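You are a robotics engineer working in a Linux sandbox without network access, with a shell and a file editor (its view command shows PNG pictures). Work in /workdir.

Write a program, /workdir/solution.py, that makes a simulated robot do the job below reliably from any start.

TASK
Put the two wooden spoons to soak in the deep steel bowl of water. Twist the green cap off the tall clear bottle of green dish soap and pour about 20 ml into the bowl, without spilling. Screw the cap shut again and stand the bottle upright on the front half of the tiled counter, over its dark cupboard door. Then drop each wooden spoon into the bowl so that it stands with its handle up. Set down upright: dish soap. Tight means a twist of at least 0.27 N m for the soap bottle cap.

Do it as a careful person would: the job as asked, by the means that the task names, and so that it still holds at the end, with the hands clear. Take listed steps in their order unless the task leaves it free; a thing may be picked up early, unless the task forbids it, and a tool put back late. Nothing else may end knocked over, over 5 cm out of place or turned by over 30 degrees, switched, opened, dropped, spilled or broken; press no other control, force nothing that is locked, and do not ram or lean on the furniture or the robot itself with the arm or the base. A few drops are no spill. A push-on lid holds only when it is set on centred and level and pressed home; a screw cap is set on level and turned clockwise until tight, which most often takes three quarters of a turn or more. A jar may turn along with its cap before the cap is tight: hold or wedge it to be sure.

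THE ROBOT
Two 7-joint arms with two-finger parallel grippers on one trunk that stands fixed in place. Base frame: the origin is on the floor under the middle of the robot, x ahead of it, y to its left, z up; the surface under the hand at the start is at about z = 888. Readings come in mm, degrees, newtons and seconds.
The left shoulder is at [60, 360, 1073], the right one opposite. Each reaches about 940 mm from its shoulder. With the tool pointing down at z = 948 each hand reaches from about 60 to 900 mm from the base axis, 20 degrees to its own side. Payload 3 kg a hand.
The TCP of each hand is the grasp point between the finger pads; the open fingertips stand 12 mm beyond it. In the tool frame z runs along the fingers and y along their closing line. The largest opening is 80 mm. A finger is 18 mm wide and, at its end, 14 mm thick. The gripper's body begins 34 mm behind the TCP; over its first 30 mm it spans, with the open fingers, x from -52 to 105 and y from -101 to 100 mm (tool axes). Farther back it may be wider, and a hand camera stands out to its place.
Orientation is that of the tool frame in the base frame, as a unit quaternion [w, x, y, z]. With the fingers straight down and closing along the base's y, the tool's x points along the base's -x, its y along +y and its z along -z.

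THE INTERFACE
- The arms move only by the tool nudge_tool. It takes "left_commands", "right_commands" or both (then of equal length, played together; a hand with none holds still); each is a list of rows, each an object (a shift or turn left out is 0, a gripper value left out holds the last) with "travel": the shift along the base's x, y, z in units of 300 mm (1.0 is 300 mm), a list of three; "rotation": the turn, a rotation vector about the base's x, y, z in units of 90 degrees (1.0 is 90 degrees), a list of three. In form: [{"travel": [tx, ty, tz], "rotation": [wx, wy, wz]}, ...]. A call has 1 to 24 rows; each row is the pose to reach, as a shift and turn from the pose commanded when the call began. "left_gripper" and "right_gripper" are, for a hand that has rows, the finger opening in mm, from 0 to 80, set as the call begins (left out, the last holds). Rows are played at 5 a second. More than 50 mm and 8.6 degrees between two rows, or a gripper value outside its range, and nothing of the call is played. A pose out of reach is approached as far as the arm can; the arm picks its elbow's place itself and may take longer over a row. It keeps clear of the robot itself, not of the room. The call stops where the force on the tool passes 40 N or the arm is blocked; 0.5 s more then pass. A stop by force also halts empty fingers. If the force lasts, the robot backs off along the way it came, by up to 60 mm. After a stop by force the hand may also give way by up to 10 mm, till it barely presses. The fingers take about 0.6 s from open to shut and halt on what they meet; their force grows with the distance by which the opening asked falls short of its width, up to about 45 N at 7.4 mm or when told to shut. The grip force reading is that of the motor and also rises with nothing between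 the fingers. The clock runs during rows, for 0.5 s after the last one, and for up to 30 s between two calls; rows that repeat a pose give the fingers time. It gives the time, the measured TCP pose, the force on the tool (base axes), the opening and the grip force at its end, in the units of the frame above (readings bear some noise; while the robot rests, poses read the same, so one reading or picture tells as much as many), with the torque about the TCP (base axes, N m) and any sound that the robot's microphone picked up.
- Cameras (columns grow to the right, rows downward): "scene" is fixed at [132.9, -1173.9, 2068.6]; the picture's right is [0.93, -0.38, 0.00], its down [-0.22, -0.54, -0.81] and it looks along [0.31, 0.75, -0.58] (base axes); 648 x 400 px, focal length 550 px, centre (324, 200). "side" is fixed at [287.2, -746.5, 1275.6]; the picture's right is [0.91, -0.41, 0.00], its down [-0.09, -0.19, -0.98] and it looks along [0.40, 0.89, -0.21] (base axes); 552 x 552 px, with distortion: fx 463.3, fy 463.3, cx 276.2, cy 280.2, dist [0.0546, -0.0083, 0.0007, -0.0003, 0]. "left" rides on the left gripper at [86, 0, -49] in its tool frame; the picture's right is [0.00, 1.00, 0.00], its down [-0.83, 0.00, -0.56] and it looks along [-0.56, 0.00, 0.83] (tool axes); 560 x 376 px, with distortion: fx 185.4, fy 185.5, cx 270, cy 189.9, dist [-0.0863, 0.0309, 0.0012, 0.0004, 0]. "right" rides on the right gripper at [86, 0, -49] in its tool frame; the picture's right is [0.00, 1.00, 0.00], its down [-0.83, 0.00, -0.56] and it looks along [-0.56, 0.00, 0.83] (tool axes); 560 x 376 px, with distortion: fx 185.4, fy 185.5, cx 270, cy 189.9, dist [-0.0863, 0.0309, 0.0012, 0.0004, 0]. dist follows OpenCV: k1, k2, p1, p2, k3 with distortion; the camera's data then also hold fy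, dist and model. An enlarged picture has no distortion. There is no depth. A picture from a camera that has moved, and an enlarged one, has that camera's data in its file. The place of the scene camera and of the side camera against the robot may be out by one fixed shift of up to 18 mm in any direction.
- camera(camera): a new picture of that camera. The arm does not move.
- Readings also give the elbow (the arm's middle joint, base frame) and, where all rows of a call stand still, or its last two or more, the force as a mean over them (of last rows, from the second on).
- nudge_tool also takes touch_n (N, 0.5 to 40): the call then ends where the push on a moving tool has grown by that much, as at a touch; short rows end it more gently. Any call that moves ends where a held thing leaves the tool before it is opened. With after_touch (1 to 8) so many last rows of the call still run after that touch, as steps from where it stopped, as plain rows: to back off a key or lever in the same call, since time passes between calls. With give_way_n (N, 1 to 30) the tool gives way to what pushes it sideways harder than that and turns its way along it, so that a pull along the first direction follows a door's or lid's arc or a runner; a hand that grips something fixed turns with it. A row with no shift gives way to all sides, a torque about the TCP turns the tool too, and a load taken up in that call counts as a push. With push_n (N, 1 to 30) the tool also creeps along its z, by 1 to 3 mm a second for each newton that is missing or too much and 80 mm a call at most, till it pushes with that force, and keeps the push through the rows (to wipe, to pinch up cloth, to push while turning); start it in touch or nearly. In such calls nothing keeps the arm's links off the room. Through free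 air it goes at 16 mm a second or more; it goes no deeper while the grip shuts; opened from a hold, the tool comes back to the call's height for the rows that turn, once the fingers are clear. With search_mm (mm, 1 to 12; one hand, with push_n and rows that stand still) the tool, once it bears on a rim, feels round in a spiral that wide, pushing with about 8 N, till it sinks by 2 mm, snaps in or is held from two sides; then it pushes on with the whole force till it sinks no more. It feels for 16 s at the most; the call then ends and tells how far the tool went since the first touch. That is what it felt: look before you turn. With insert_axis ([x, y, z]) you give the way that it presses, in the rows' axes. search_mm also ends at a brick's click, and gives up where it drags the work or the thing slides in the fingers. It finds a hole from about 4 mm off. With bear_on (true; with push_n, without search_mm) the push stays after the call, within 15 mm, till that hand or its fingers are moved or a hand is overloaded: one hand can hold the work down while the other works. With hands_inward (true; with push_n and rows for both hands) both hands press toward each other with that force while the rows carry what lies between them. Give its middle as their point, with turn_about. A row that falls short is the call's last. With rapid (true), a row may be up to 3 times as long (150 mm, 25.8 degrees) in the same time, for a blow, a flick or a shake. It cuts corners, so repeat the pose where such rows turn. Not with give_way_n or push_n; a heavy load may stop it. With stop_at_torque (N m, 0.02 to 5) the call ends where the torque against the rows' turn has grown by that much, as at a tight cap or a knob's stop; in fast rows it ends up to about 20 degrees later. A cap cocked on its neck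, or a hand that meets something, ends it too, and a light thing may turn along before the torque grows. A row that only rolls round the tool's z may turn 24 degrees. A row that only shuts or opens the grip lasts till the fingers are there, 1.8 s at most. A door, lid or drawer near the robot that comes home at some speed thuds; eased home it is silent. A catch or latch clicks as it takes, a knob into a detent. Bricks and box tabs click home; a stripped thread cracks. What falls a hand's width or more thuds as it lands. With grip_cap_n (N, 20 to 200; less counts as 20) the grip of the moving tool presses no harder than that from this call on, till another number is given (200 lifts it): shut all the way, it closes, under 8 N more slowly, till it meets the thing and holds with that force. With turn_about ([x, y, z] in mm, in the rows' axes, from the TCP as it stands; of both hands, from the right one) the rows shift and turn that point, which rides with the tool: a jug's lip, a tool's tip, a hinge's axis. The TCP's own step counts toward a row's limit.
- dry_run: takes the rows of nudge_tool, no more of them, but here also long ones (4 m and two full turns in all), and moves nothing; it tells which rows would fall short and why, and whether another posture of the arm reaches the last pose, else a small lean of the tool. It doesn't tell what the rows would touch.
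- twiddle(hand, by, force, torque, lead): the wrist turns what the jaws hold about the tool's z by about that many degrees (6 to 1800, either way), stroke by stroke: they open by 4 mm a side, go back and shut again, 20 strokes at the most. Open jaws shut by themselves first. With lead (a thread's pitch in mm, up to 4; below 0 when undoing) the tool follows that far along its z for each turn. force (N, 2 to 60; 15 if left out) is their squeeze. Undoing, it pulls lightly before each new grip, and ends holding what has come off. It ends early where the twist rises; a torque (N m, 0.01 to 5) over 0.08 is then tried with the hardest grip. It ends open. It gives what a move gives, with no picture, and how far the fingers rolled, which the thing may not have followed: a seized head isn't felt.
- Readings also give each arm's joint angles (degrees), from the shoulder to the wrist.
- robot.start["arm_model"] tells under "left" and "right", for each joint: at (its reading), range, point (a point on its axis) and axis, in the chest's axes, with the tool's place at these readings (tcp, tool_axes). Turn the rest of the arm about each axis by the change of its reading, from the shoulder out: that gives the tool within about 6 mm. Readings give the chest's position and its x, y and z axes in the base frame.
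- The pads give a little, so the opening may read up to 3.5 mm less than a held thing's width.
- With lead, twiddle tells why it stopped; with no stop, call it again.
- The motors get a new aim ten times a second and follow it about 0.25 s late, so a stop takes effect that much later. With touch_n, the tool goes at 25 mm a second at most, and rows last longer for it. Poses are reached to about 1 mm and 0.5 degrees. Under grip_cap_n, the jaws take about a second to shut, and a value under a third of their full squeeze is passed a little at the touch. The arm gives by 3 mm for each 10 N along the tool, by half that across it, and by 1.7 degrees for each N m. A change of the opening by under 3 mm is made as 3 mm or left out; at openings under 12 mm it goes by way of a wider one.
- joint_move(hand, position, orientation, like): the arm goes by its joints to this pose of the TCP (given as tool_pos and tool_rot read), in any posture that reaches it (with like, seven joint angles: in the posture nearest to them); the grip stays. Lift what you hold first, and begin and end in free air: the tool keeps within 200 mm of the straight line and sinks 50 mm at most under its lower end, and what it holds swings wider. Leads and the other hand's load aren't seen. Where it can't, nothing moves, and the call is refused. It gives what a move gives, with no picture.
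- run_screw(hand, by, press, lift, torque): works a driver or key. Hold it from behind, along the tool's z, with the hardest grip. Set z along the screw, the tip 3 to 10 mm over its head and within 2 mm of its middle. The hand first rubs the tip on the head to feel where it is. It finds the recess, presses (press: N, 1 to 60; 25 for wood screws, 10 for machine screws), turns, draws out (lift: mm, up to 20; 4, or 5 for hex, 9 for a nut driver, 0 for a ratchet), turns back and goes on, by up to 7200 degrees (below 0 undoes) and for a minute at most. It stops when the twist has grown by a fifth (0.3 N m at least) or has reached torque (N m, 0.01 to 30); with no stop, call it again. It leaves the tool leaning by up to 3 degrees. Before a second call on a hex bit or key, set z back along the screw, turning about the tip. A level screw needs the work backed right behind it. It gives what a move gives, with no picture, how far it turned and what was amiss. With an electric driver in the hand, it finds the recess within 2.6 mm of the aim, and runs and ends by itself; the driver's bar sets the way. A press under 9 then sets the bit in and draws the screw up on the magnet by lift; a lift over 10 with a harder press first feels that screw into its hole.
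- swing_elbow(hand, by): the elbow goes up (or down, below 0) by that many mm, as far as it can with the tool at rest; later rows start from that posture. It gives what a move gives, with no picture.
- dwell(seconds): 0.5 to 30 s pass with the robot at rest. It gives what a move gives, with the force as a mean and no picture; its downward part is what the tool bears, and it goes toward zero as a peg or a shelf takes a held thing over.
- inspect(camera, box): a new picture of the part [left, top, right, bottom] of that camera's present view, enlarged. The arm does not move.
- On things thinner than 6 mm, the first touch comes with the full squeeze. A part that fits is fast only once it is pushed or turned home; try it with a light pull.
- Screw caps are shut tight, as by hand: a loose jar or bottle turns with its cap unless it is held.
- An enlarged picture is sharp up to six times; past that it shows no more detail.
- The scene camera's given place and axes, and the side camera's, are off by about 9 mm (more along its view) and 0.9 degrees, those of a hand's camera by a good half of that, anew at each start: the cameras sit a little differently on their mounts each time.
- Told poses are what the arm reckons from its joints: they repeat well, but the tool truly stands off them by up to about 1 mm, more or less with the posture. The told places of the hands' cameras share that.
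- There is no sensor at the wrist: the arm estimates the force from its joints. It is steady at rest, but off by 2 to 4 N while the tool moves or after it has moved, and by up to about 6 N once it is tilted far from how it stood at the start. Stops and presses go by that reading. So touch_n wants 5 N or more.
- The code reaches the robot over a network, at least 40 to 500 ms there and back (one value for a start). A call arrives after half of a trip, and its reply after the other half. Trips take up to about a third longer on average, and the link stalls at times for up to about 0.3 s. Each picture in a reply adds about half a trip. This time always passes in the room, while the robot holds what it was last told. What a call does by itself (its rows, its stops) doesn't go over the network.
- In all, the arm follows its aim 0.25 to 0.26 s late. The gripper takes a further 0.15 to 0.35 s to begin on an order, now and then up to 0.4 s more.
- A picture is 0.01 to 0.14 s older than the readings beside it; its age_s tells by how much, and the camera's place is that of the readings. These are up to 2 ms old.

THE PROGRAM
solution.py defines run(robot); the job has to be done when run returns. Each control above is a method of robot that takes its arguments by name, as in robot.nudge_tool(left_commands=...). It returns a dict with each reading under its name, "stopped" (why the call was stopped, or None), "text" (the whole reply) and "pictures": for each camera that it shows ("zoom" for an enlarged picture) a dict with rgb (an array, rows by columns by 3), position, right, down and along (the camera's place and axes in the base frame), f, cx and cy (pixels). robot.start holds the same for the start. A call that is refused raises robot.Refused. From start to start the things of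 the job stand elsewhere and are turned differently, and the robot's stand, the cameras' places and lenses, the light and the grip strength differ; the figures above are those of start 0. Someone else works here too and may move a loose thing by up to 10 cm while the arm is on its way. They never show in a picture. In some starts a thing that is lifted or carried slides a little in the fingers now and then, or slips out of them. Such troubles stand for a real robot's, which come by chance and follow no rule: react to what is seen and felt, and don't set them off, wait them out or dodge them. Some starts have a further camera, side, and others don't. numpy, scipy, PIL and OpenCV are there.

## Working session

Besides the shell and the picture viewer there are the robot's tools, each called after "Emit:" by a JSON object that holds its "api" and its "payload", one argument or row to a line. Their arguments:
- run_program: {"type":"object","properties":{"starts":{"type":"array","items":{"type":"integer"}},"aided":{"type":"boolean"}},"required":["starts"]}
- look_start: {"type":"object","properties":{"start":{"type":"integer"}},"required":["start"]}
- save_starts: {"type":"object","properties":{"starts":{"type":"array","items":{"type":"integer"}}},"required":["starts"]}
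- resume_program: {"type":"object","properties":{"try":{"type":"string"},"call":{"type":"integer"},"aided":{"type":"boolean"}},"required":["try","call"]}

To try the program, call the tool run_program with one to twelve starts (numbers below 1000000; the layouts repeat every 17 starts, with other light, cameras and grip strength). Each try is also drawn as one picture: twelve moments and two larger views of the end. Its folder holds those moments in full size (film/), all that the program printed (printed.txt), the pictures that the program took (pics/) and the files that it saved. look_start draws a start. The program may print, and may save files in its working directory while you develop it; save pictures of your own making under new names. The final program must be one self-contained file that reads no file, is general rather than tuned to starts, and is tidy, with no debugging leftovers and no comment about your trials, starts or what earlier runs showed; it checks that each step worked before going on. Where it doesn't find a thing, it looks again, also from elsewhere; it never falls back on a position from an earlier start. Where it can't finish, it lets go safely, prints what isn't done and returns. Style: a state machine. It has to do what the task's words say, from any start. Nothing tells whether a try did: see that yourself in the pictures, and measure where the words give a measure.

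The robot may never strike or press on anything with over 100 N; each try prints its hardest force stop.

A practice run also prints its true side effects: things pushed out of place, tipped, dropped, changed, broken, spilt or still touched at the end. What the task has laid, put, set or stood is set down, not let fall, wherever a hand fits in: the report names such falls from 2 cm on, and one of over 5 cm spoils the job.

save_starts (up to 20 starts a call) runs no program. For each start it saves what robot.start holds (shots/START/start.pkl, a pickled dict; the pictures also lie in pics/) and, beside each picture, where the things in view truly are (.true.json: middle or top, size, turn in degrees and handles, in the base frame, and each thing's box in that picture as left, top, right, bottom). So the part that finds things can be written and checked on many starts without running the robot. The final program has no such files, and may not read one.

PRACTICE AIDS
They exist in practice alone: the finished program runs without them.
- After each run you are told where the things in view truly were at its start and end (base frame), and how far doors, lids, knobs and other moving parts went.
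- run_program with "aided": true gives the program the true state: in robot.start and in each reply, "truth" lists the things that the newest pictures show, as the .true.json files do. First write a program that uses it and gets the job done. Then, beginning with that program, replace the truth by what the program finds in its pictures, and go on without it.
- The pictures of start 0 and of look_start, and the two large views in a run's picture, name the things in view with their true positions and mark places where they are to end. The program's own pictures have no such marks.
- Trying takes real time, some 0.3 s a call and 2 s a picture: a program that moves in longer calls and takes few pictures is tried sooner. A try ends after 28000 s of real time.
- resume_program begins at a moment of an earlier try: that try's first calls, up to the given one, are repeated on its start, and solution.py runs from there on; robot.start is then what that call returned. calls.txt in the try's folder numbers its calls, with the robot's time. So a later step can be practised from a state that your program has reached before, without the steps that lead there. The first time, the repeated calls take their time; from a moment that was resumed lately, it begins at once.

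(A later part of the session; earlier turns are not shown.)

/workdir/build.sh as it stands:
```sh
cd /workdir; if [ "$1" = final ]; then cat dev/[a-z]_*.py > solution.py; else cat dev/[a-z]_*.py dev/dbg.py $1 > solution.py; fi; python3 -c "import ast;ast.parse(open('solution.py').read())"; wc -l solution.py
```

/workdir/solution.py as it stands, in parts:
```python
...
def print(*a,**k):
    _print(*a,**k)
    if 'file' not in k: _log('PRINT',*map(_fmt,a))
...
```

Emit:
{"api": "run_program", "payload": {
  "starts": [370007,370001],
  "aided": true
}}

```text
start 370007: the program ran to its end; ended at 546 s after 221 calls; force stops 0; side effects: none; picture: runs/056_start370007/film.png
truly, at the start (base frame, mm): dish soap bottle middle [662.0, 156.0, 1019.0], turned -174.0 degrees; mixer bowl middle [788.0, -237.0, 835.0], turned -90.0 degrees; tiled counter top [680.0, 150.0, 888.0], turned -90.0 degrees; wooden spoon middle [564.0, -214.0, 896.0], turned -90.0 degrees; wooden spoon middle [907.0, 56.0, 896.0], turned 175.0 degrees; soap bottle cap middle [662.0, 156.0, 1148.0], turned -174.0 degrees; bottle cap middle [867.0, 268.0, 1118.0], turned -90.0 degrees
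truly, at the end (base frame, mm): dish soap bottle middle [670.0, 241.0, 1019.0], turned 91.0 degrees; mixer bowl middle [785.0, -238.0, 835.0], turned -88.0 degrees; tiled counter top [680.0, 150.0, 888.0], turned -90.0 degrees; wooden spoon middle [803.0, -172.0, 889.0], turned -115.0 degrees; wooden spoon middle [763.0, -170.0, 893.0], turned -82.0 degrees; soap bottle cap middle [670.0, 241.0, 1148.0], turned 130.0 degrees
truly, parts that move: hand sink cold tap turns from 0 (shut) to 90 (open) degrees: 0 at the start, 0 to 0 on the way, 0 at the end; hand sink hot tap turns from 0 (shut) to 90 (open) degrees: 0 at the start, 0 to 0 on the way, 0 at the end; hand soap pump slides from 0 (shut) to 13 (open) mm: -0 at the start, -0 to -0 on the way, -0 at the end; microwave timer dial turns from 0 (shut) to 300 (open) degrees: 0 at the start, 0 to 0 on the way, 0 at the end
Done, with 20 ml of soap.

start 370001: the program ran to its end; ended at 704 s after 340 calls; force stops 0; side effects: none; picture: runs/056_start370001/film.png
truly, at the start (base frame, mm): dish soap bottle middle [577.0, 227.0, 1019.0], turned 41.0 degrees; mixer bowl middle [738.0, -188.0, 835.0], turned -90.0 degrees; tiled counter top [630.0, 200.0, 888.0], turned -90.0 degrees; wooden spoon middle [527.0, -150.0, 896.0], turned 108.0 degrees; wooden spoon middle [778.0, 126.0, 896.0], turned -129.0 degrees; soap bottle cap middle [577.0, 227.0, 1148.0], turned 41.0 degrees; bottle cap middle [856.0, 318.0, 1118.0], turned -90.0 degrees
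truly, at the end (base frame, mm): dish soap bottle middle [657.0, 244.0, 1019.0], turned 77.0 degrees; mixer bowl middle [735.0, -188.0, 835.0], turned -87.0 degrees; tiled counter top [630.0, 200.0, 888.0], turned -90.0 degrees; wooden spoon middle [764.0, -128.0, 889.0], turned -127.0 degrees; wooden spoon middle [689.0, -128.0, 891.0], turned -57.0 degrees; soap bottle cap middle [657.0, 244.0, 1148.0], turned 119.0 degrees; microwave timer dial middle [671.0, 656.0, 1397.0], turned to 0.0 degrees (shut 0.0, open 300.0)
truly, parts that move: hand sink cold tap turns from 0 (shut) to 90 (open) degrees: 0 at the start, 0 to 0 on the way, 0 at the end; hand sink hot tap turns from 0 (shut) to 90 (open) degrees: 0 at the start, 0 to 0 on the way, 0 at the end; hand soap pump slides from 0 (shut) to 13 (open) mm: -0 at the start, -0 to -0 on the way, -0 at the end; microwave timer dial turns from 0 (shut) to 300 (open) degrees: 0 at the start, 0 to 0 on the way, 0 at the end
shift spoon: the left hand did not arrive (stopped in row 5 (left hand): the held thing left the tool; the commanded pose is now the measured one)
soak spoon: the right hand did not arrive (stopped in row 5 (right hand): the held thing left the tool; the commanded pose is now the measured one)
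Done, with 20 ml of soap.
```

```bash
cd /workdir; cat > /tmp/a.py <<'E'
def rd(d):
    L=[l.split() for l in open(f'runs/{d}/calls.txt') if l[0].isdigit()]; t=0;o=[]
    for n,tt,_,name in (l[:4] for l in L): o.append((int(n),name,round(float(tt)-t,1))); t=float(tt)
    return o
a,b=rd('051_start370007'),rd('056_start370007')
print([(x,y[2]) if x[1]==y[1] else (x,y) for x,y in list(zip(a,b))[:150] if x[1]!=y[1] or abs(x[2]-y[2])>0.55])
E
python3 /tmp/a.py; grep -h " F \[" runs/056_start370007/log.txt | python3 -c "
import sys,re
for l in sys.stdin:
    f=[float(x) for x in re.search(r' F \[([^]]*)\]',l)[1].split()]
    if sum(x*x for x in f)**.5>9: print(re.sub(' +',' ',l)[:170].strip())
"; sh build.sh final; cp solution.py runs/final_v5.py; grep -n '.\{121,\}' solution.py; diff runs/final_v4.py solution.py
```

```text
[((26, 'nudge_tool', 7.5), 8.8), ((54, 'twiddle', 24.3), 23.0), ((113, 'twiddle', 18.9), 18.3), ((145, 'nudge_tool', 7.5), 8.1), ((146, 'nudge_tool', 4.4), 3.7), ((147, 'nudge_tool', 11.0), 10.3)]
1777 solution.py
468a469,484
> def lengthwise_lead(view, spoon, back):
>     """By how many mm the band of the handle, from neck to end, fits the spoon better than one slid along its length."""
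>     along, slides = np.arange(-120, SPOON + 120, 1.5), np.arange(-120, 121, 3)
>     aside, skew = choices(np.arange(-6, 7), np.linspace(-0.1, 0.1, 21))
>     across, (red, _, blue) = np.cross(UP, spoon.way), np.moveaxis(view.colours(), -1, 0)
>     lines = spoon.at(along) + np.multiply.outer(aside[:, None] + np.outer(skew, along - back), across)
>     depths, seen = zip(*(view.sample(lines + offset * across, red - blue) for offset in (-9, -2.5, 0, 2.5, 9)))
>     left, *on, right = ndimage.gaussian_filter1d(depths, 1.3)
>     band = np.clip((np.mean(on, 0) - np.maximum(left, right)) / 0.06, 0, 1)
>     sight = (lines - view.eye) @ view.axes.T
>     seen = np.all(seen, 0) & (norm(sight) < 350) & (sight[..., 1] < 0.79 * sight[..., 2])    # lower is the gripper
>     handles = abs(along + slides[:, None] - (HEAD + SPOON) / 2) < (SPOON - HEAD) / 2 - 3
>     fits = 1.5 * (((band - 0.45) * seen) @ handles.T).max(0)
>     return fits[abs(slides) <= 12].max() - fits[abs(slides) >= 30].max()
> 
> 
901c917
<         for part, skipped in ((slice(own), (*ignore, "basin")), (slice(own, None), (*ignore, *spare))):
---
>         for part, skipped in ((slice(own), (*ignore, "basin", "berth")), (slice(own, None), (*ignore, *spare))):
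1034a1051
> BERTH = 65.0                         # a spoon that is swung round keeps this far from the bottle's axis
1138c1155
<     ways.go("drawn", moved(ways["pose"], np.outer(ways["draw"], inward)), load="load")
---
>     ways.go("drawn", moved(ways["pose"], np.outer(ways["draw"], inward)), load="load", spare=("berth",))
1364,1365c1381,1382
<         foot = find_foot(views, self.counter.origin, 220)
<         if foot is None:
---
>         self.foot = find_foot(views, self.counter.origin, 220)
>         if self.foot is None:
1367c1384
<         self.note_bottle(foot)
---
>         self.note_bottle(self.foot)
1657a1675
>         self.planner.put("berth", (self.foot + 290 * UP, 290, BERTH))
1661,1662c1679,1680
<     def look_at_spoon(self, spoon, within):
<         """The chosen spoon as the hand over it sees it; None if it is not that near its place, or lies reversed."""
---
>     def look_at_spoon(self, spoon, within, lead):
>         """The chosen spoon as the hand over it sees it; None if it is off its place, reversed, or slid lengthwise."""
1667c1685,1686
<         return found if found.match > least and norm(found.at(back) - spoon.at(back)) < within else None
---
>         in_place = found.match > least and norm(found.at(back) - spoon.at(back)) < within
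>         return found if in_place and lengthwise_lead(view, found, back) > lead else None
1675c1694
<             found = self.look_at_spoon(spoon, 22)
---
>             found = self.look_at_spoon(spoon, within=22, lead=-3)
1681c1700
<             if self.look_at_spoon(found, 12):
---
>             if self.look_at_spoon(found, within=12, lead=1.5):
```

```bash
cd /workdir; cmp solution.py runs/final_v5.py && grep -c "pickle\|_log" solution.py; pgrep -fa python | head
```

```text
0
```

Emit:
{"api": "run_program", "payload": {
  "starts": [480013,480014,480015,480016,480017,480018,480019,480020,480021,480022,480023,480024]
}}

```text
start 480013: the program ran to its end; ended at 486 s after 224 calls; force stops 0; side effects: none; picture: runs/057_start480013/film.png
truly, at the start (base frame, mm): dish soap bottle middle [571.0, 267.0, 1019.0], turned 27.0 degrees; mixer bowl middle [738.0, -138.0, 835.0], turned -90.0 degrees; tiled counter top [630.0, 250.0, 888.0], turned -90.0 degrees; wooden spoon middle [544.0, -145.0, 896.0], turned 74.0 degrees; wooden spoon middle [789.0, 136.0, 896.0], turned -171.0 degrees; soap bottle cap middle [571.0, 267.0, 1148.0], turned 27.0 degrees; bottle cap middle [847.0, 368.0, 1118.0], turned -90.0 degrees; almond milk bottle middle [847.0, 368.0, 1000.0], turned -90.0 degrees
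truly, at the end (base frame, mm): dish soap bottle middle [633.0, 322.0, 1019.0], turned 82.0 degrees; mixer bowl middle [735.0, -138.0, 835.0], turned -87.0 degrees; tiled counter top [630.0, 250.0, 888.0], turned -90.0 degrees; wooden spoon middle [758.0, -75.0, 889.0], turned -120.0 degrees; wooden spoon middle [693.0, -70.0, 893.0], turned -67.0 degrees; soap bottle cap middle [633.0, 322.0, 1148.0], turned 131.0 degrees
truly, parts that move: hand sink cold tap turns from 0 (shut) to 90 (open) degrees: 0 at the start, 0 to 0 on the way, 0 at the end; hand sink hot tap turns from 0 (shut) to 90 (open) degrees: 0 at the start, 0 to 0 on the way, 0 at the end; hand soap pump slides from 0 (shut) to 13 (open) mm: -0 at the start, -0 to -0 on the way, -0 at the end
Done, with 20 ml of soap.

start 480014: the program ran to its end; ended at 438 s after 220 calls; force stops 0; side effects: none; picture: runs/057_start480014/film.png
truly, at the start (base frame, mm): dish soap bottle middle [662.0, 156.0, 1019.0], turned -174.0 degrees; mixer bowl middle [788.0, -237.0, 835.0], turned -90.0 degrees; tiled counter top [680.0, 150.0, 888.0], turned -90.0 degrees; wooden spoon middle [564.0, -214.0, 896.0], turned -90.0 degrees; wooden spoon middle [907.0, 56.0, 896.0], turned 175.0 degrees; soap bottle cap middle [662.0, 156.0, 1148.0], turned -174.0 degrees; bottle cap middle [867.0, 268.0, 1118.0], turned -90.0 degrees
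truly, at the end (base frame, mm): dish soap bottle middle [652.0, 244.0, 1019.0], turned 90.0 degrees; mixer bowl middle [785.0, -238.0, 835.0], turned -88.0 degrees; tiled counter top [680.0, 150.0, 888.0], turned -90.0 degrees; wooden spoon middle [807.0, -174.0, 889.0], turned -118.0 degrees; wooden spoon middle [759.0, -169.0, 893.0], turned -77.0 degrees; soap bottle cap middle [652.0, 244.0, 1148.0], turned 127.0 degrees
truly, parts that move: hand sink cold tap turns from 0 (shut) to 90 (open) degrees: 0 at the start, 0 to 0 on the way, 0 at the end; hand sink hot tap turns from 0 (shut) to 90 (open) degrees: 0 at the start, 0 to 0 on the way, 0 at the end; hand soap pump slides from 0 (shut) to 13 (open) mm: -0 at the start, -0 to -0 on the way, -0 at the end
Done, with 20 ml of soap.

start 480015: the program ran to its end; ended at 515 s after 240 calls; force stops 0; side effects: none; picture: runs/057_start480015/film.png
truly, at the start (base frame, mm): dish soap bottle middle [681.0, 251.0, 1019.0], turned 175.0 degrees; mixer bowl middle [788.0, -138.0, 835.0], turned -90.0 degrees; tiled counter top [680.0, 250.0, 888.0], turned -90.0 degrees; wooden spoon middle [596.0, -235.0, 896.0], turned 103.0 degrees; wooden spoon middle [826.0, 122.0, 896.0], turned 1.0 degrees; soap bottle cap middle [681.0, 251.0, 1148.0], turned 175.0 degrees
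truly, at the end (base frame, mm): dish soap bottle middle [647.0, 320.0, 1019.0], turned 81.0 degrees; mixer bowl middle [785.0, -138.0, 835.0], turned -88.0 degrees; tiled counter top [680.0, 250.0, 888.0], turned -90.0 degrees; wooden spoon middle [801.0, -71.0, 889.0], turned -117.0 degrees; wooden spoon middle [758.0, -70.0, 893.0], turned -75.0 degrees; soap bottle cap middle [647.0, 320.0, 1148.0], turned 131.0 degrees
truly, parts that move: hand sink cold tap turns from 0 (shut) to 90 (open) degrees: 0 at the start, 0 to 0 on the way, 0 at the end; hand sink hot tap turns from 0 (shut) to 90 (open) degrees: 0 at the start, 0 to 0 on the way, 0 at the end; hand soap pump slides from 0 (shut) to 13 (open) mm: -0 at the start, -0 to -0 on the way, -0 at the end; microwave timer dial turns from 0 (shut) to 300 (open) degrees: 0 at the start, 0 to 0 on the way, 0 at the end
Done, with 19 ml of soap.

start 480016: the program ran to its end; ended at 602 s after 294 calls; force stops 0; side effects: none; picture: runs/057_start480016/film.png
truly, at the start (base frame, mm): dish soap bottle middle [746.0, 265.0, 1019.0], turned -15.0 degrees; mixer bowl middle [838.0, -137.0, 835.0], turned -90.0 degrees; tiled counter top [730.0, 250.0, 888.0], turned -90.0 degrees; wooden spoon middle [667.0, 11.0, 896.0], turned -87.0 degrees; wooden spoon middle [919.0, 122.0, 896.0], turned -5.0 degrees; soap bottle cap middle [746.0, 265.0, 1148.0], turned -15.0 degrees; microwave timer dial middle [770.0, 707.0, 1397.0], turned to 0.0 degrees (shut 0.0, open 300.0); microwave power dial middle [770.0, 707.0, 1494.0], turned to 180.0 degrees (shut 0.0, open 180.0)
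truly, at the end (base frame, mm): dish soap bottle middle [661.0, 304.0, 1019.0], turned 71.0 degrees; mixer bowl middle [835.0, -138.0, 835.0], turned -87.0 degrees; tiled counter top [730.0, 250.0, 888.0], turned -90.0 degrees; wooden spoon middle [860.0, -76.0, 889.0], turned -123.0 degrees; wooden spoon middle [848.0, -72.0, 894.0], turned -113.0 degrees; soap bottle cap middle [661.0, 304.0, 1148.0], turned 125.0 degrees
truly, parts that move: microwave timer dial turns from 0 (shut) to 300 (open) degrees: 0 at the start, 0 to 0 on the way, 0 at the end; microwave power dial turns from 0 (shut) to 180 (open) degrees: 180 at the start, 180 to 180 on the way, 180 at the end; hand sink cold tap turns from 0 (shut) to 90 (open) degrees: 0 at the start, 0 to 0 on the way, 0 at the end; hand sink hot tap turns from 0 (shut) to 90 (open) degrees: 0 at the start, 0 to 0 on the way, 0 at the end; hand soap pump slides from 0 (shut) to 13 (open) mm: -0 at the start, -0 to -0 on the way, -0 at the end
shift spoon: the spoon is no longer where it lay
Done, with 20 ml of soap.

start 480017: the program ran to its end; ended at 530 s after 251 calls; force stops 0; side effects: none; picture: runs/057_start480017/film.png
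truly, at the start (base frame, mm): dish soap bottle middle [690.0, 204.0, 1019.0], turned 145.0 degrees; mixer bowl middle [788.0, -187.0, 835.0], turned -90.0 degrees; tiled counter top [680.0, 200.0, 888.0], turned -90.0 degrees; wooden spoon middle [601.0, -61.0, 896.0], turned 70.0 degrees; wooden spoon middle [911.0, 64.0, 896.0], turned -12.0 degrees; soap bottle cap middle [690.0, 204.0, 1148.0], turned 145.0 degrees; microwave timer dial middle [720.0, 657.0, 1397.0], turned to 0.0 degrees (shut 0.0, open 300.0); bottle cap middle [885.0, 318.0, 1118.0], turned -90.0 degrees; microwave power dial middle [720.0, 657.0, 1494.0], turned to 180.0 degrees (shut 0.0, open 180.0)
truly, at the end (base frame, mm): dish soap bottle middle [640.0, 251.0, 1019.0], turned 70.0 degrees; mixer bowl middle [785.0, -188.0, 835.0], turned -87.0 degrees; tiled counter top [680.0, 200.0, 888.0], turned -90.0 degrees; wooden spoon middle [805.0, -121.0, 891.0], turned -122.0 degrees; wooden spoon middle [825.0, -137.0, 893.0], turned -135.0 degrees; soap bottle cap middle [640.0, 251.0, 1148.0], turned 110.0 degrees
truly, parts that move: microwave timer dial turns from 0 (shut) to 300 (open) degrees: 0 at the start, 0 to 0 on the way, 0 at the end; microwave power dial turns from 0 (shut) to 180 (open) degrees: 180 at the start, 180 to 180 on the way, 180 at the end; hand sink cold tap turns from 0 (shut) to 90 (open) degrees: 0 at the start, 0 to 0 on the way, 0 at the end; hand sink hot tap turns from 0 (shut) to 90 (open) degrees: 0 at the start, 0 to 0 on the way, 0 at the end; hand soap pump slides from 0 (shut) to 13 (open) mm: -0 at the start, -0 to -0 on the way, -0 at the end
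Done, with 19 ml of soap.

start 480018: the program ran to its end; ended at 451 s after 215 calls; force stops 0; side effects: none; picture: runs/057_start480018/film.png
truly, at the start (base frame, mm): dish soap bottle middle [430.0, 162.0, 1019.0], turned 61.0 degrees; mixer bowl middle [538.0, -237.0, 835.0], turned -90.0 degrees; tiled counter top [430.0, 150.0, 888.0], turned -90.0 degrees; wooden spoon middle [365.0, -206.0, 896.0], turned -79.0 degrees; wooden spoon middle [783.0, -45.0, 896.0], turned -77.0 degrees; soap bottle cap middle [430.0, 162.0, 1148.0], turned 62.0 degrees; bottle cap middle [652.0, 268.0, 1118.0], turned -90.0 degrees; hand sink cold tap middle [679.0, -263.0, 947.0], turned to 0.0 degrees (shut 0.0, open 90.0); hand sink hot tap middle [679.0, -159.0, 947.0], turned to 0.0 degrees (shut 0.0, open 90.0); hand soap pump middle [804.0, 223.0, 1157.0], slid to -0.0 (shut 0.0, open 13.0); almond milk bottle middle [652.0, 268.0, 1000.0], turned -90.0 degrees; plug-in night light middle [828.0, -547.0, 1105.0], turned -90.0 degrees
truly, at the end (base frame, mm): dish soap bottle middle [498.0, 201.0, 1019.0], turned 75.0 degrees; mixer bowl middle [535.0, -238.0, 835.0], turned -87.0 degrees; tiled counter top [430.0, 150.0, 888.0], turned -90.0 degrees; wooden spoon middle [525.0, -167.0, 888.0], turned -84.0 degrees; wooden spoon middle [575.0, -183.0, 895.0], turned -125.0 degrees; soap bottle cap middle [498.0, 201.0, 1148.0], turned 115.0 degrees; bottle cap middle [652.0, 268.0, 1118.0], turned -90.0 degrees
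truly, parts that move: hand sink cold tap turns from 0 (shut) to 90 (open) degrees: 0 at the start, 0 to 0 on the way, 0 at the end; hand sink hot tap turns from 0 (shut) to 90 (open) degrees: 0 at the start, 0 to 0 on the way, 0 at the end; hand soap pump slides from 0 (shut) to 13 (open) mm: -0 at the start, -0 to -0 on the way, -0 at the end
Done, with 18 ml of soap.

start 480019: the program ran to its end; ended at 574 s after 289 calls; force stops 0; side effects: none; picture: runs/057_start480019/film.png
truly, at the start (base frame, mm): dish soap bottle middle [642.0, 167.0, 1019.0], turned 137.0 degrees; mixer bowl middle [738.0, -238.0, 835.0], turned -90.0 degrees; tiled counter top [630.0, 150.0, 888.0], turned -90.0 degrees; wooden spoon middle [533.0, -175.0, 896.0], turned 70.0 degrees; wooden spoon middle [823.0, 0.0, 896.0], turned 178.0 degrees; soap bottle cap middle [642.0, 167.0, 1148.0], turned 137.0 degrees; bottle cap middle [821.0, 268.0, 1118.0], turned -90.0 degrees; hand sink cold tap middle [879.0, -264.0, 947.0], turned to 0.0 degrees (shut 0.0, open 90.0)
truly, at the end (base frame, mm): dish soap bottle middle [661.0, 202.0, 1019.0], turned 79.0 degrees; mixer bowl middle [735.0, -238.0, 835.0], turned -87.0 degrees; tiled counter top [630.0, 150.0, 888.0], turned -90.0 degrees; wooden spoon middle [756.0, -173.0, 890.0], turned -110.0 degrees; wooden spoon middle [695.0, -173.0, 889.0], turned -63.0 degrees; soap bottle cap middle [661.0, 202.0, 1148.0], turned 119.0 degrees
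truly, parts that move: hand sink cold tap turns from 0 (shut) to 90 (open) degrees: 0 at the start, 0 to 0 on the way, 0 at the end; hand sink hot tap turns from 0 (shut) to 90 (open) degrees: 0 at the start, 0 to 0 on the way, 0 at the end; hand soap pump slides from 0 (shut) to 13 (open) mm: -0 at the start, -0 to -0 on the way, -0 at the end
soak spoon: the right hand did not arrive (stopped in row 7 (right hand): the held thing left the tool; the commanded pose is now the measured one)
shift spoon: the right hand did not arrive (stopped in row 6 (right hand): the held thing left the tool; the commanded pose is now the measured one)
Done, with 20 ml of soap.

start 480020: the program ran to its end; ended at 547 s after 265 calls; force stops 0; side effects: none; picture: runs/057_start480020/film.png
truly, at the start (base frame, mm): dish soap bottle middle [644.0, 173.0, 1019.0], turned 130.0 degrees; mixer bowl middle [788.0, -237.0, 835.0], turned -90.0 degrees; tiled counter top [680.0, 150.0, 888.0], turned -90.0 degrees; wooden spoon middle [556.0, -164.0, 896.0], turned 91.0 degrees; wooden spoon middle [815.0, 63.0, 896.0], turned -114.0 degrees; soap bottle cap middle [644.0, 173.0, 1148.0], turned 131.0 degrees
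truly, at the end (base frame, mm): dish soap bottle middle [669.0, 243.0, 1019.0], turned 91.0 degrees; mixer bowl middle [785.0, -238.0, 835.0], turned -87.0 degrees; tiled counter top [680.0, 150.0, 888.0], turned -90.0 degrees; wooden spoon middle [802.0, -170.0, 890.0], turned -114.0 degrees; wooden spoon middle [749.0, -171.0, 890.0], turned -67.0 degrees; soap bottle cap middle [669.0, 243.0, 1148.0], turned 129.0 degrees
truly, parts that move: hand sink cold tap turns from 0 (shut) to 90 (open) degrees: 0 at the start, 0 to 0 on the way, 0 at the end; hand sink hot tap turns from 0 (shut) to 90 (open) degrees: 0 at the start, 0 to 0 on the way, 0 at the end; hand soap pump slides from 0 (shut) to 13 (open) mm: -0 at the start, -0 to -0 on the way, -0 at the end; microwave timer dial turns from 0 (shut) to 300 (open) degrees: 0 at the start, 0 to 0 on the way, 0 at the end
soak spoon: the spoon is no longer where it lay
Done, with 19 ml of soap.

start 480021: the program ran to its end; ended at 603 s after 259 calls; force stops 0; side effects: none; picture: runs/057_start480021/film.png
truly, at the start (base frame, mm): dish soap bottle middle [634.0, 206.0, 1019.0], turned -97.0 degrees; mixer bowl middle [788.0, -187.0, 835.0], turned -90.0 degrees; tiled counter top [680.0, 200.0, 888.0], turned -90.0 degrees; wooden spoon middle [548.0, -85.0, 896.0], turned -89.0 degrees; wooden spoon middle [924.0, 62.0, 896.0], turned -177.0 degrees; soap bottle cap middle [634.0, 206.0, 1148.0], turned -97.0 degrees
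truly, at the end (base frame, mm): dish soap bottle middle [666.0, 294.0, 1019.0], turned 84.0 degrees; mixer bowl middle [785.0, -188.0, 835.0], turned -87.0 degrees; tiled counter top [680.0, 200.0, 888.0], turned -90.0 degrees; wooden spoon middle [804.0, -122.0, 889.0], turned -114.0 degrees; wooden spoon middle [756.0, -118.0, 892.0], turned -75.0 degrees; soap bottle cap middle [666.0, 294.0, 1148.0], turned 130.0 degrees
truly, parts that move: hand sink cold tap turns from 0 (shut) to 90 (open) degrees: 0 at the start, 0 to 0 on the way, 0 at the end; hand sink hot tap turns from 0 (shut) to 90 (open) degrees: 0 at the start, 0 to 0 on the way, 0 at the end; hand soap pump slides from 0 (shut) to 13 (open) mm: -0 at the start, -0 to -0 on the way, -0 at the end
Done, with 19 ml of soap.

start 480022: the program ran to its end; ended at 506 s after 246 calls; force stops 0; side effects: none; picture: runs/057_start480022/film.png
truly, at the start (base frame, mm): dish soap bottle middle [652.0, 267.0, 1019.0], turned 147.0 degrees; mixer bowl middle [738.0, -137.0, 835.0], turned -90.0 degrees; tiled counter top [630.0, 250.0, 888.0], turned -90.0 degrees; wooden spoon middle [539.0, 33.0, 896.0], turned 71.0 degrees; wooden spoon middle [822.0, 131.0, 896.0], turned -176.0 degrees; soap bottle cap middle [652.0, 267.0, 1148.0], turned 147.0 degrees
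truly, at the end (base frame, mm): dish soap bottle middle [665.0, 282.0, 1019.0], turned 83.0 degrees; mixer bowl middle [735.0, -138.0, 835.0], turned -87.0 degrees; tiled counter top [630.0, 250.0, 888.0], turned -90.0 degrees; wooden spoon middle [750.0, -70.0, 889.0], turned -113.0 degrees; wooden spoon middle [694.0, -75.0, 891.0], turned -60.0 degrees; soap bottle cap middle [665.0, 282.0, 1148.0], turned 122.0 degrees
truly, parts that move: hand sink cold tap turns from 0 (shut) to 90 (open) degrees: 0 at the start, 0 to 0 on the way, 0 at the end; hand sink hot tap turns from 0 (shut) to 90 (open) degrees: 0 at the start, 0 to 0 on the way, 0 at the end; hand soap pump slides from 0 (shut) to 13 (open) mm: -0 at the start, -0 to -0 on the way, -0 at the end
soak spoon: the spoon is no longer where it lay
Done, with 20 ml of soap.

start 480023: the program ran to its end; ended at 615 s after 294 calls; force stops 0; side effects: none; picture: runs/057_start480023/film.png
truly, at the start (base frame, mm): dish soap bottle middle [735.0, 234.0, 1019.0], turned 57.0 degrees; mixer bowl middle [838.0, -187.0, 835.0], turned -90.0 degrees; tiled counter top [730.0, 200.0, 888.0], turned -90.0 degrees; wooden spoon middle [599.0, -60.0, 896.0], turned 97.0 degrees; wooden spoon middle [908.0, 73.0, 896.0], turned 179.0 degrees; soap bottle cap middle [735.0, 234.0, 1148.0], turned 57.0 degrees; bottle cap middle [925.0, 318.0, 1118.0], turned -90.0 degrees
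truly, at the end (base frame, mm): dish soap bottle middle [686.0, 294.0, 1019.0], turned 78.0 degrees; mixer bowl middle [846.0, -188.0, 835.0], turned -90.0 degrees; tiled counter top [730.0, 200.0, 888.0], turned -90.0 degrees; wooden spoon middle [876.0, -124.0, 885.0], turned -130.0 degrees; wooden spoon middle [914.0, -191.0, 882.0], turned 180.0 degrees; soap bottle cap middle [686.0, 294.0, 1148.0], turned 123.0 degrees
truly, parts that move: hand sink cold tap turns from 0 (shut) to 90 (open) degrees: 0 at the start, 0 to 0 on the way, 0 at the end; hand sink hot tap turns from 0 (shut) to 90 (open) degrees: 0 at the start, 0 to 0 on the way, 0 at the end; hand soap pump slides from 0 (shut) to 13 (open) mm: -0 at the start, -0 to -0 on the way, -0 at the end
shift spoon: the left hand did not arrive (stopped in row 5 (left hand): the held thing left the tool; the commanded pose is now the measured one)
Done, with 20 ml of soap.

start 480024: the program ran to its end; ended at 634 s after 259 calls; force stops 0; side effects: none; picture: runs/057_start480024/film.png
truly, at the start (base frame, mm): dish soap bottle middle [713.0, 252.0, 1019.0], turned -54.0 degrees; mixer bowl middle [788.0, -137.0, 835.0], turned -90.0 degrees; tiled counter top [680.0, 250.0, 888.0], turned -90.0 degrees; wooden spoon middle [551.0, 48.0, 896.0], turned 84.0 degrees; wooden spoon middle [910.0, 110.0, 896.0], turned -17.0 degrees; soap bottle cap middle [713.0, 252.0, 1148.0], turned -54.0 degrees
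truly, at the end (base frame, mm): dish soap bottle middle [664.0, 318.0, 1019.0], turned 81.0 degrees; mixer bowl middle [785.0, -138.0, 835.0], turned -88.0 degrees; tiled counter top [680.0, 250.0, 888.0], turned -90.0 degrees; wooden spoon middle [807.0, -73.0, 890.0], turned -122.0 degrees; wooden spoon middle [817.0, -82.0, 893.0], turned -125.0 degrees; soap bottle cap middle [664.0, 318.0, 1148.0], turned 130.0 degrees
truly, parts that move: hand sink cold tap turns from 0 (shut) to 90 (open) degrees: 0 at the start, 0 to 0 on the way, 0 at the end; hand sink hot tap turns from 0 (shut) to 90 (open) degrees: 0 at the start, 0 to 0 on the way, 0 at the end; hand soap pump slides from 0 (shut) to 13 (open) mm: -0 at the start, -0 to -0 on the way, -0 at the end; microwave timer dial turns from 0 (shut) to 300 (open) degrees: 0 at the start, 0 to 0 on the way, 0 at the end
Done, with 19 ml of soap.
```

```bash
cd /workdir; cat dev/ends.py; python3 dev/ends.py 057
```

```text
import cv2,glob,sys,numpy as np
ims=[]
for d in sorted(glob.glob('runs/'+sys.argv[1]+'*')):
    f=sorted(glob.glob(d+'/film/*'))[-1]; im=cv2.imread(f); h,w=im.shape[:2]
    im=cv2.resize(im[:, int(w*.25):int(w*.95)],(340,int(340*h/(w*.7)))); cv2.putText(im,d[14:],(4,18),0,.6,(0,255,255),2); ims.append(im)
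H=max(i.shape[0] for i in ims); ims=[np.pad(i,((0,H-i.shape[0]),(0,0),(0,0))) for i in ims]; ims+=[ims[0]*0]*(-len(ims)%4)
cv2.imwrite('v/ends.png',np.vstack([np.hstack(ims[i:i+4]) for i in range(0,len(ims),4)]))
```

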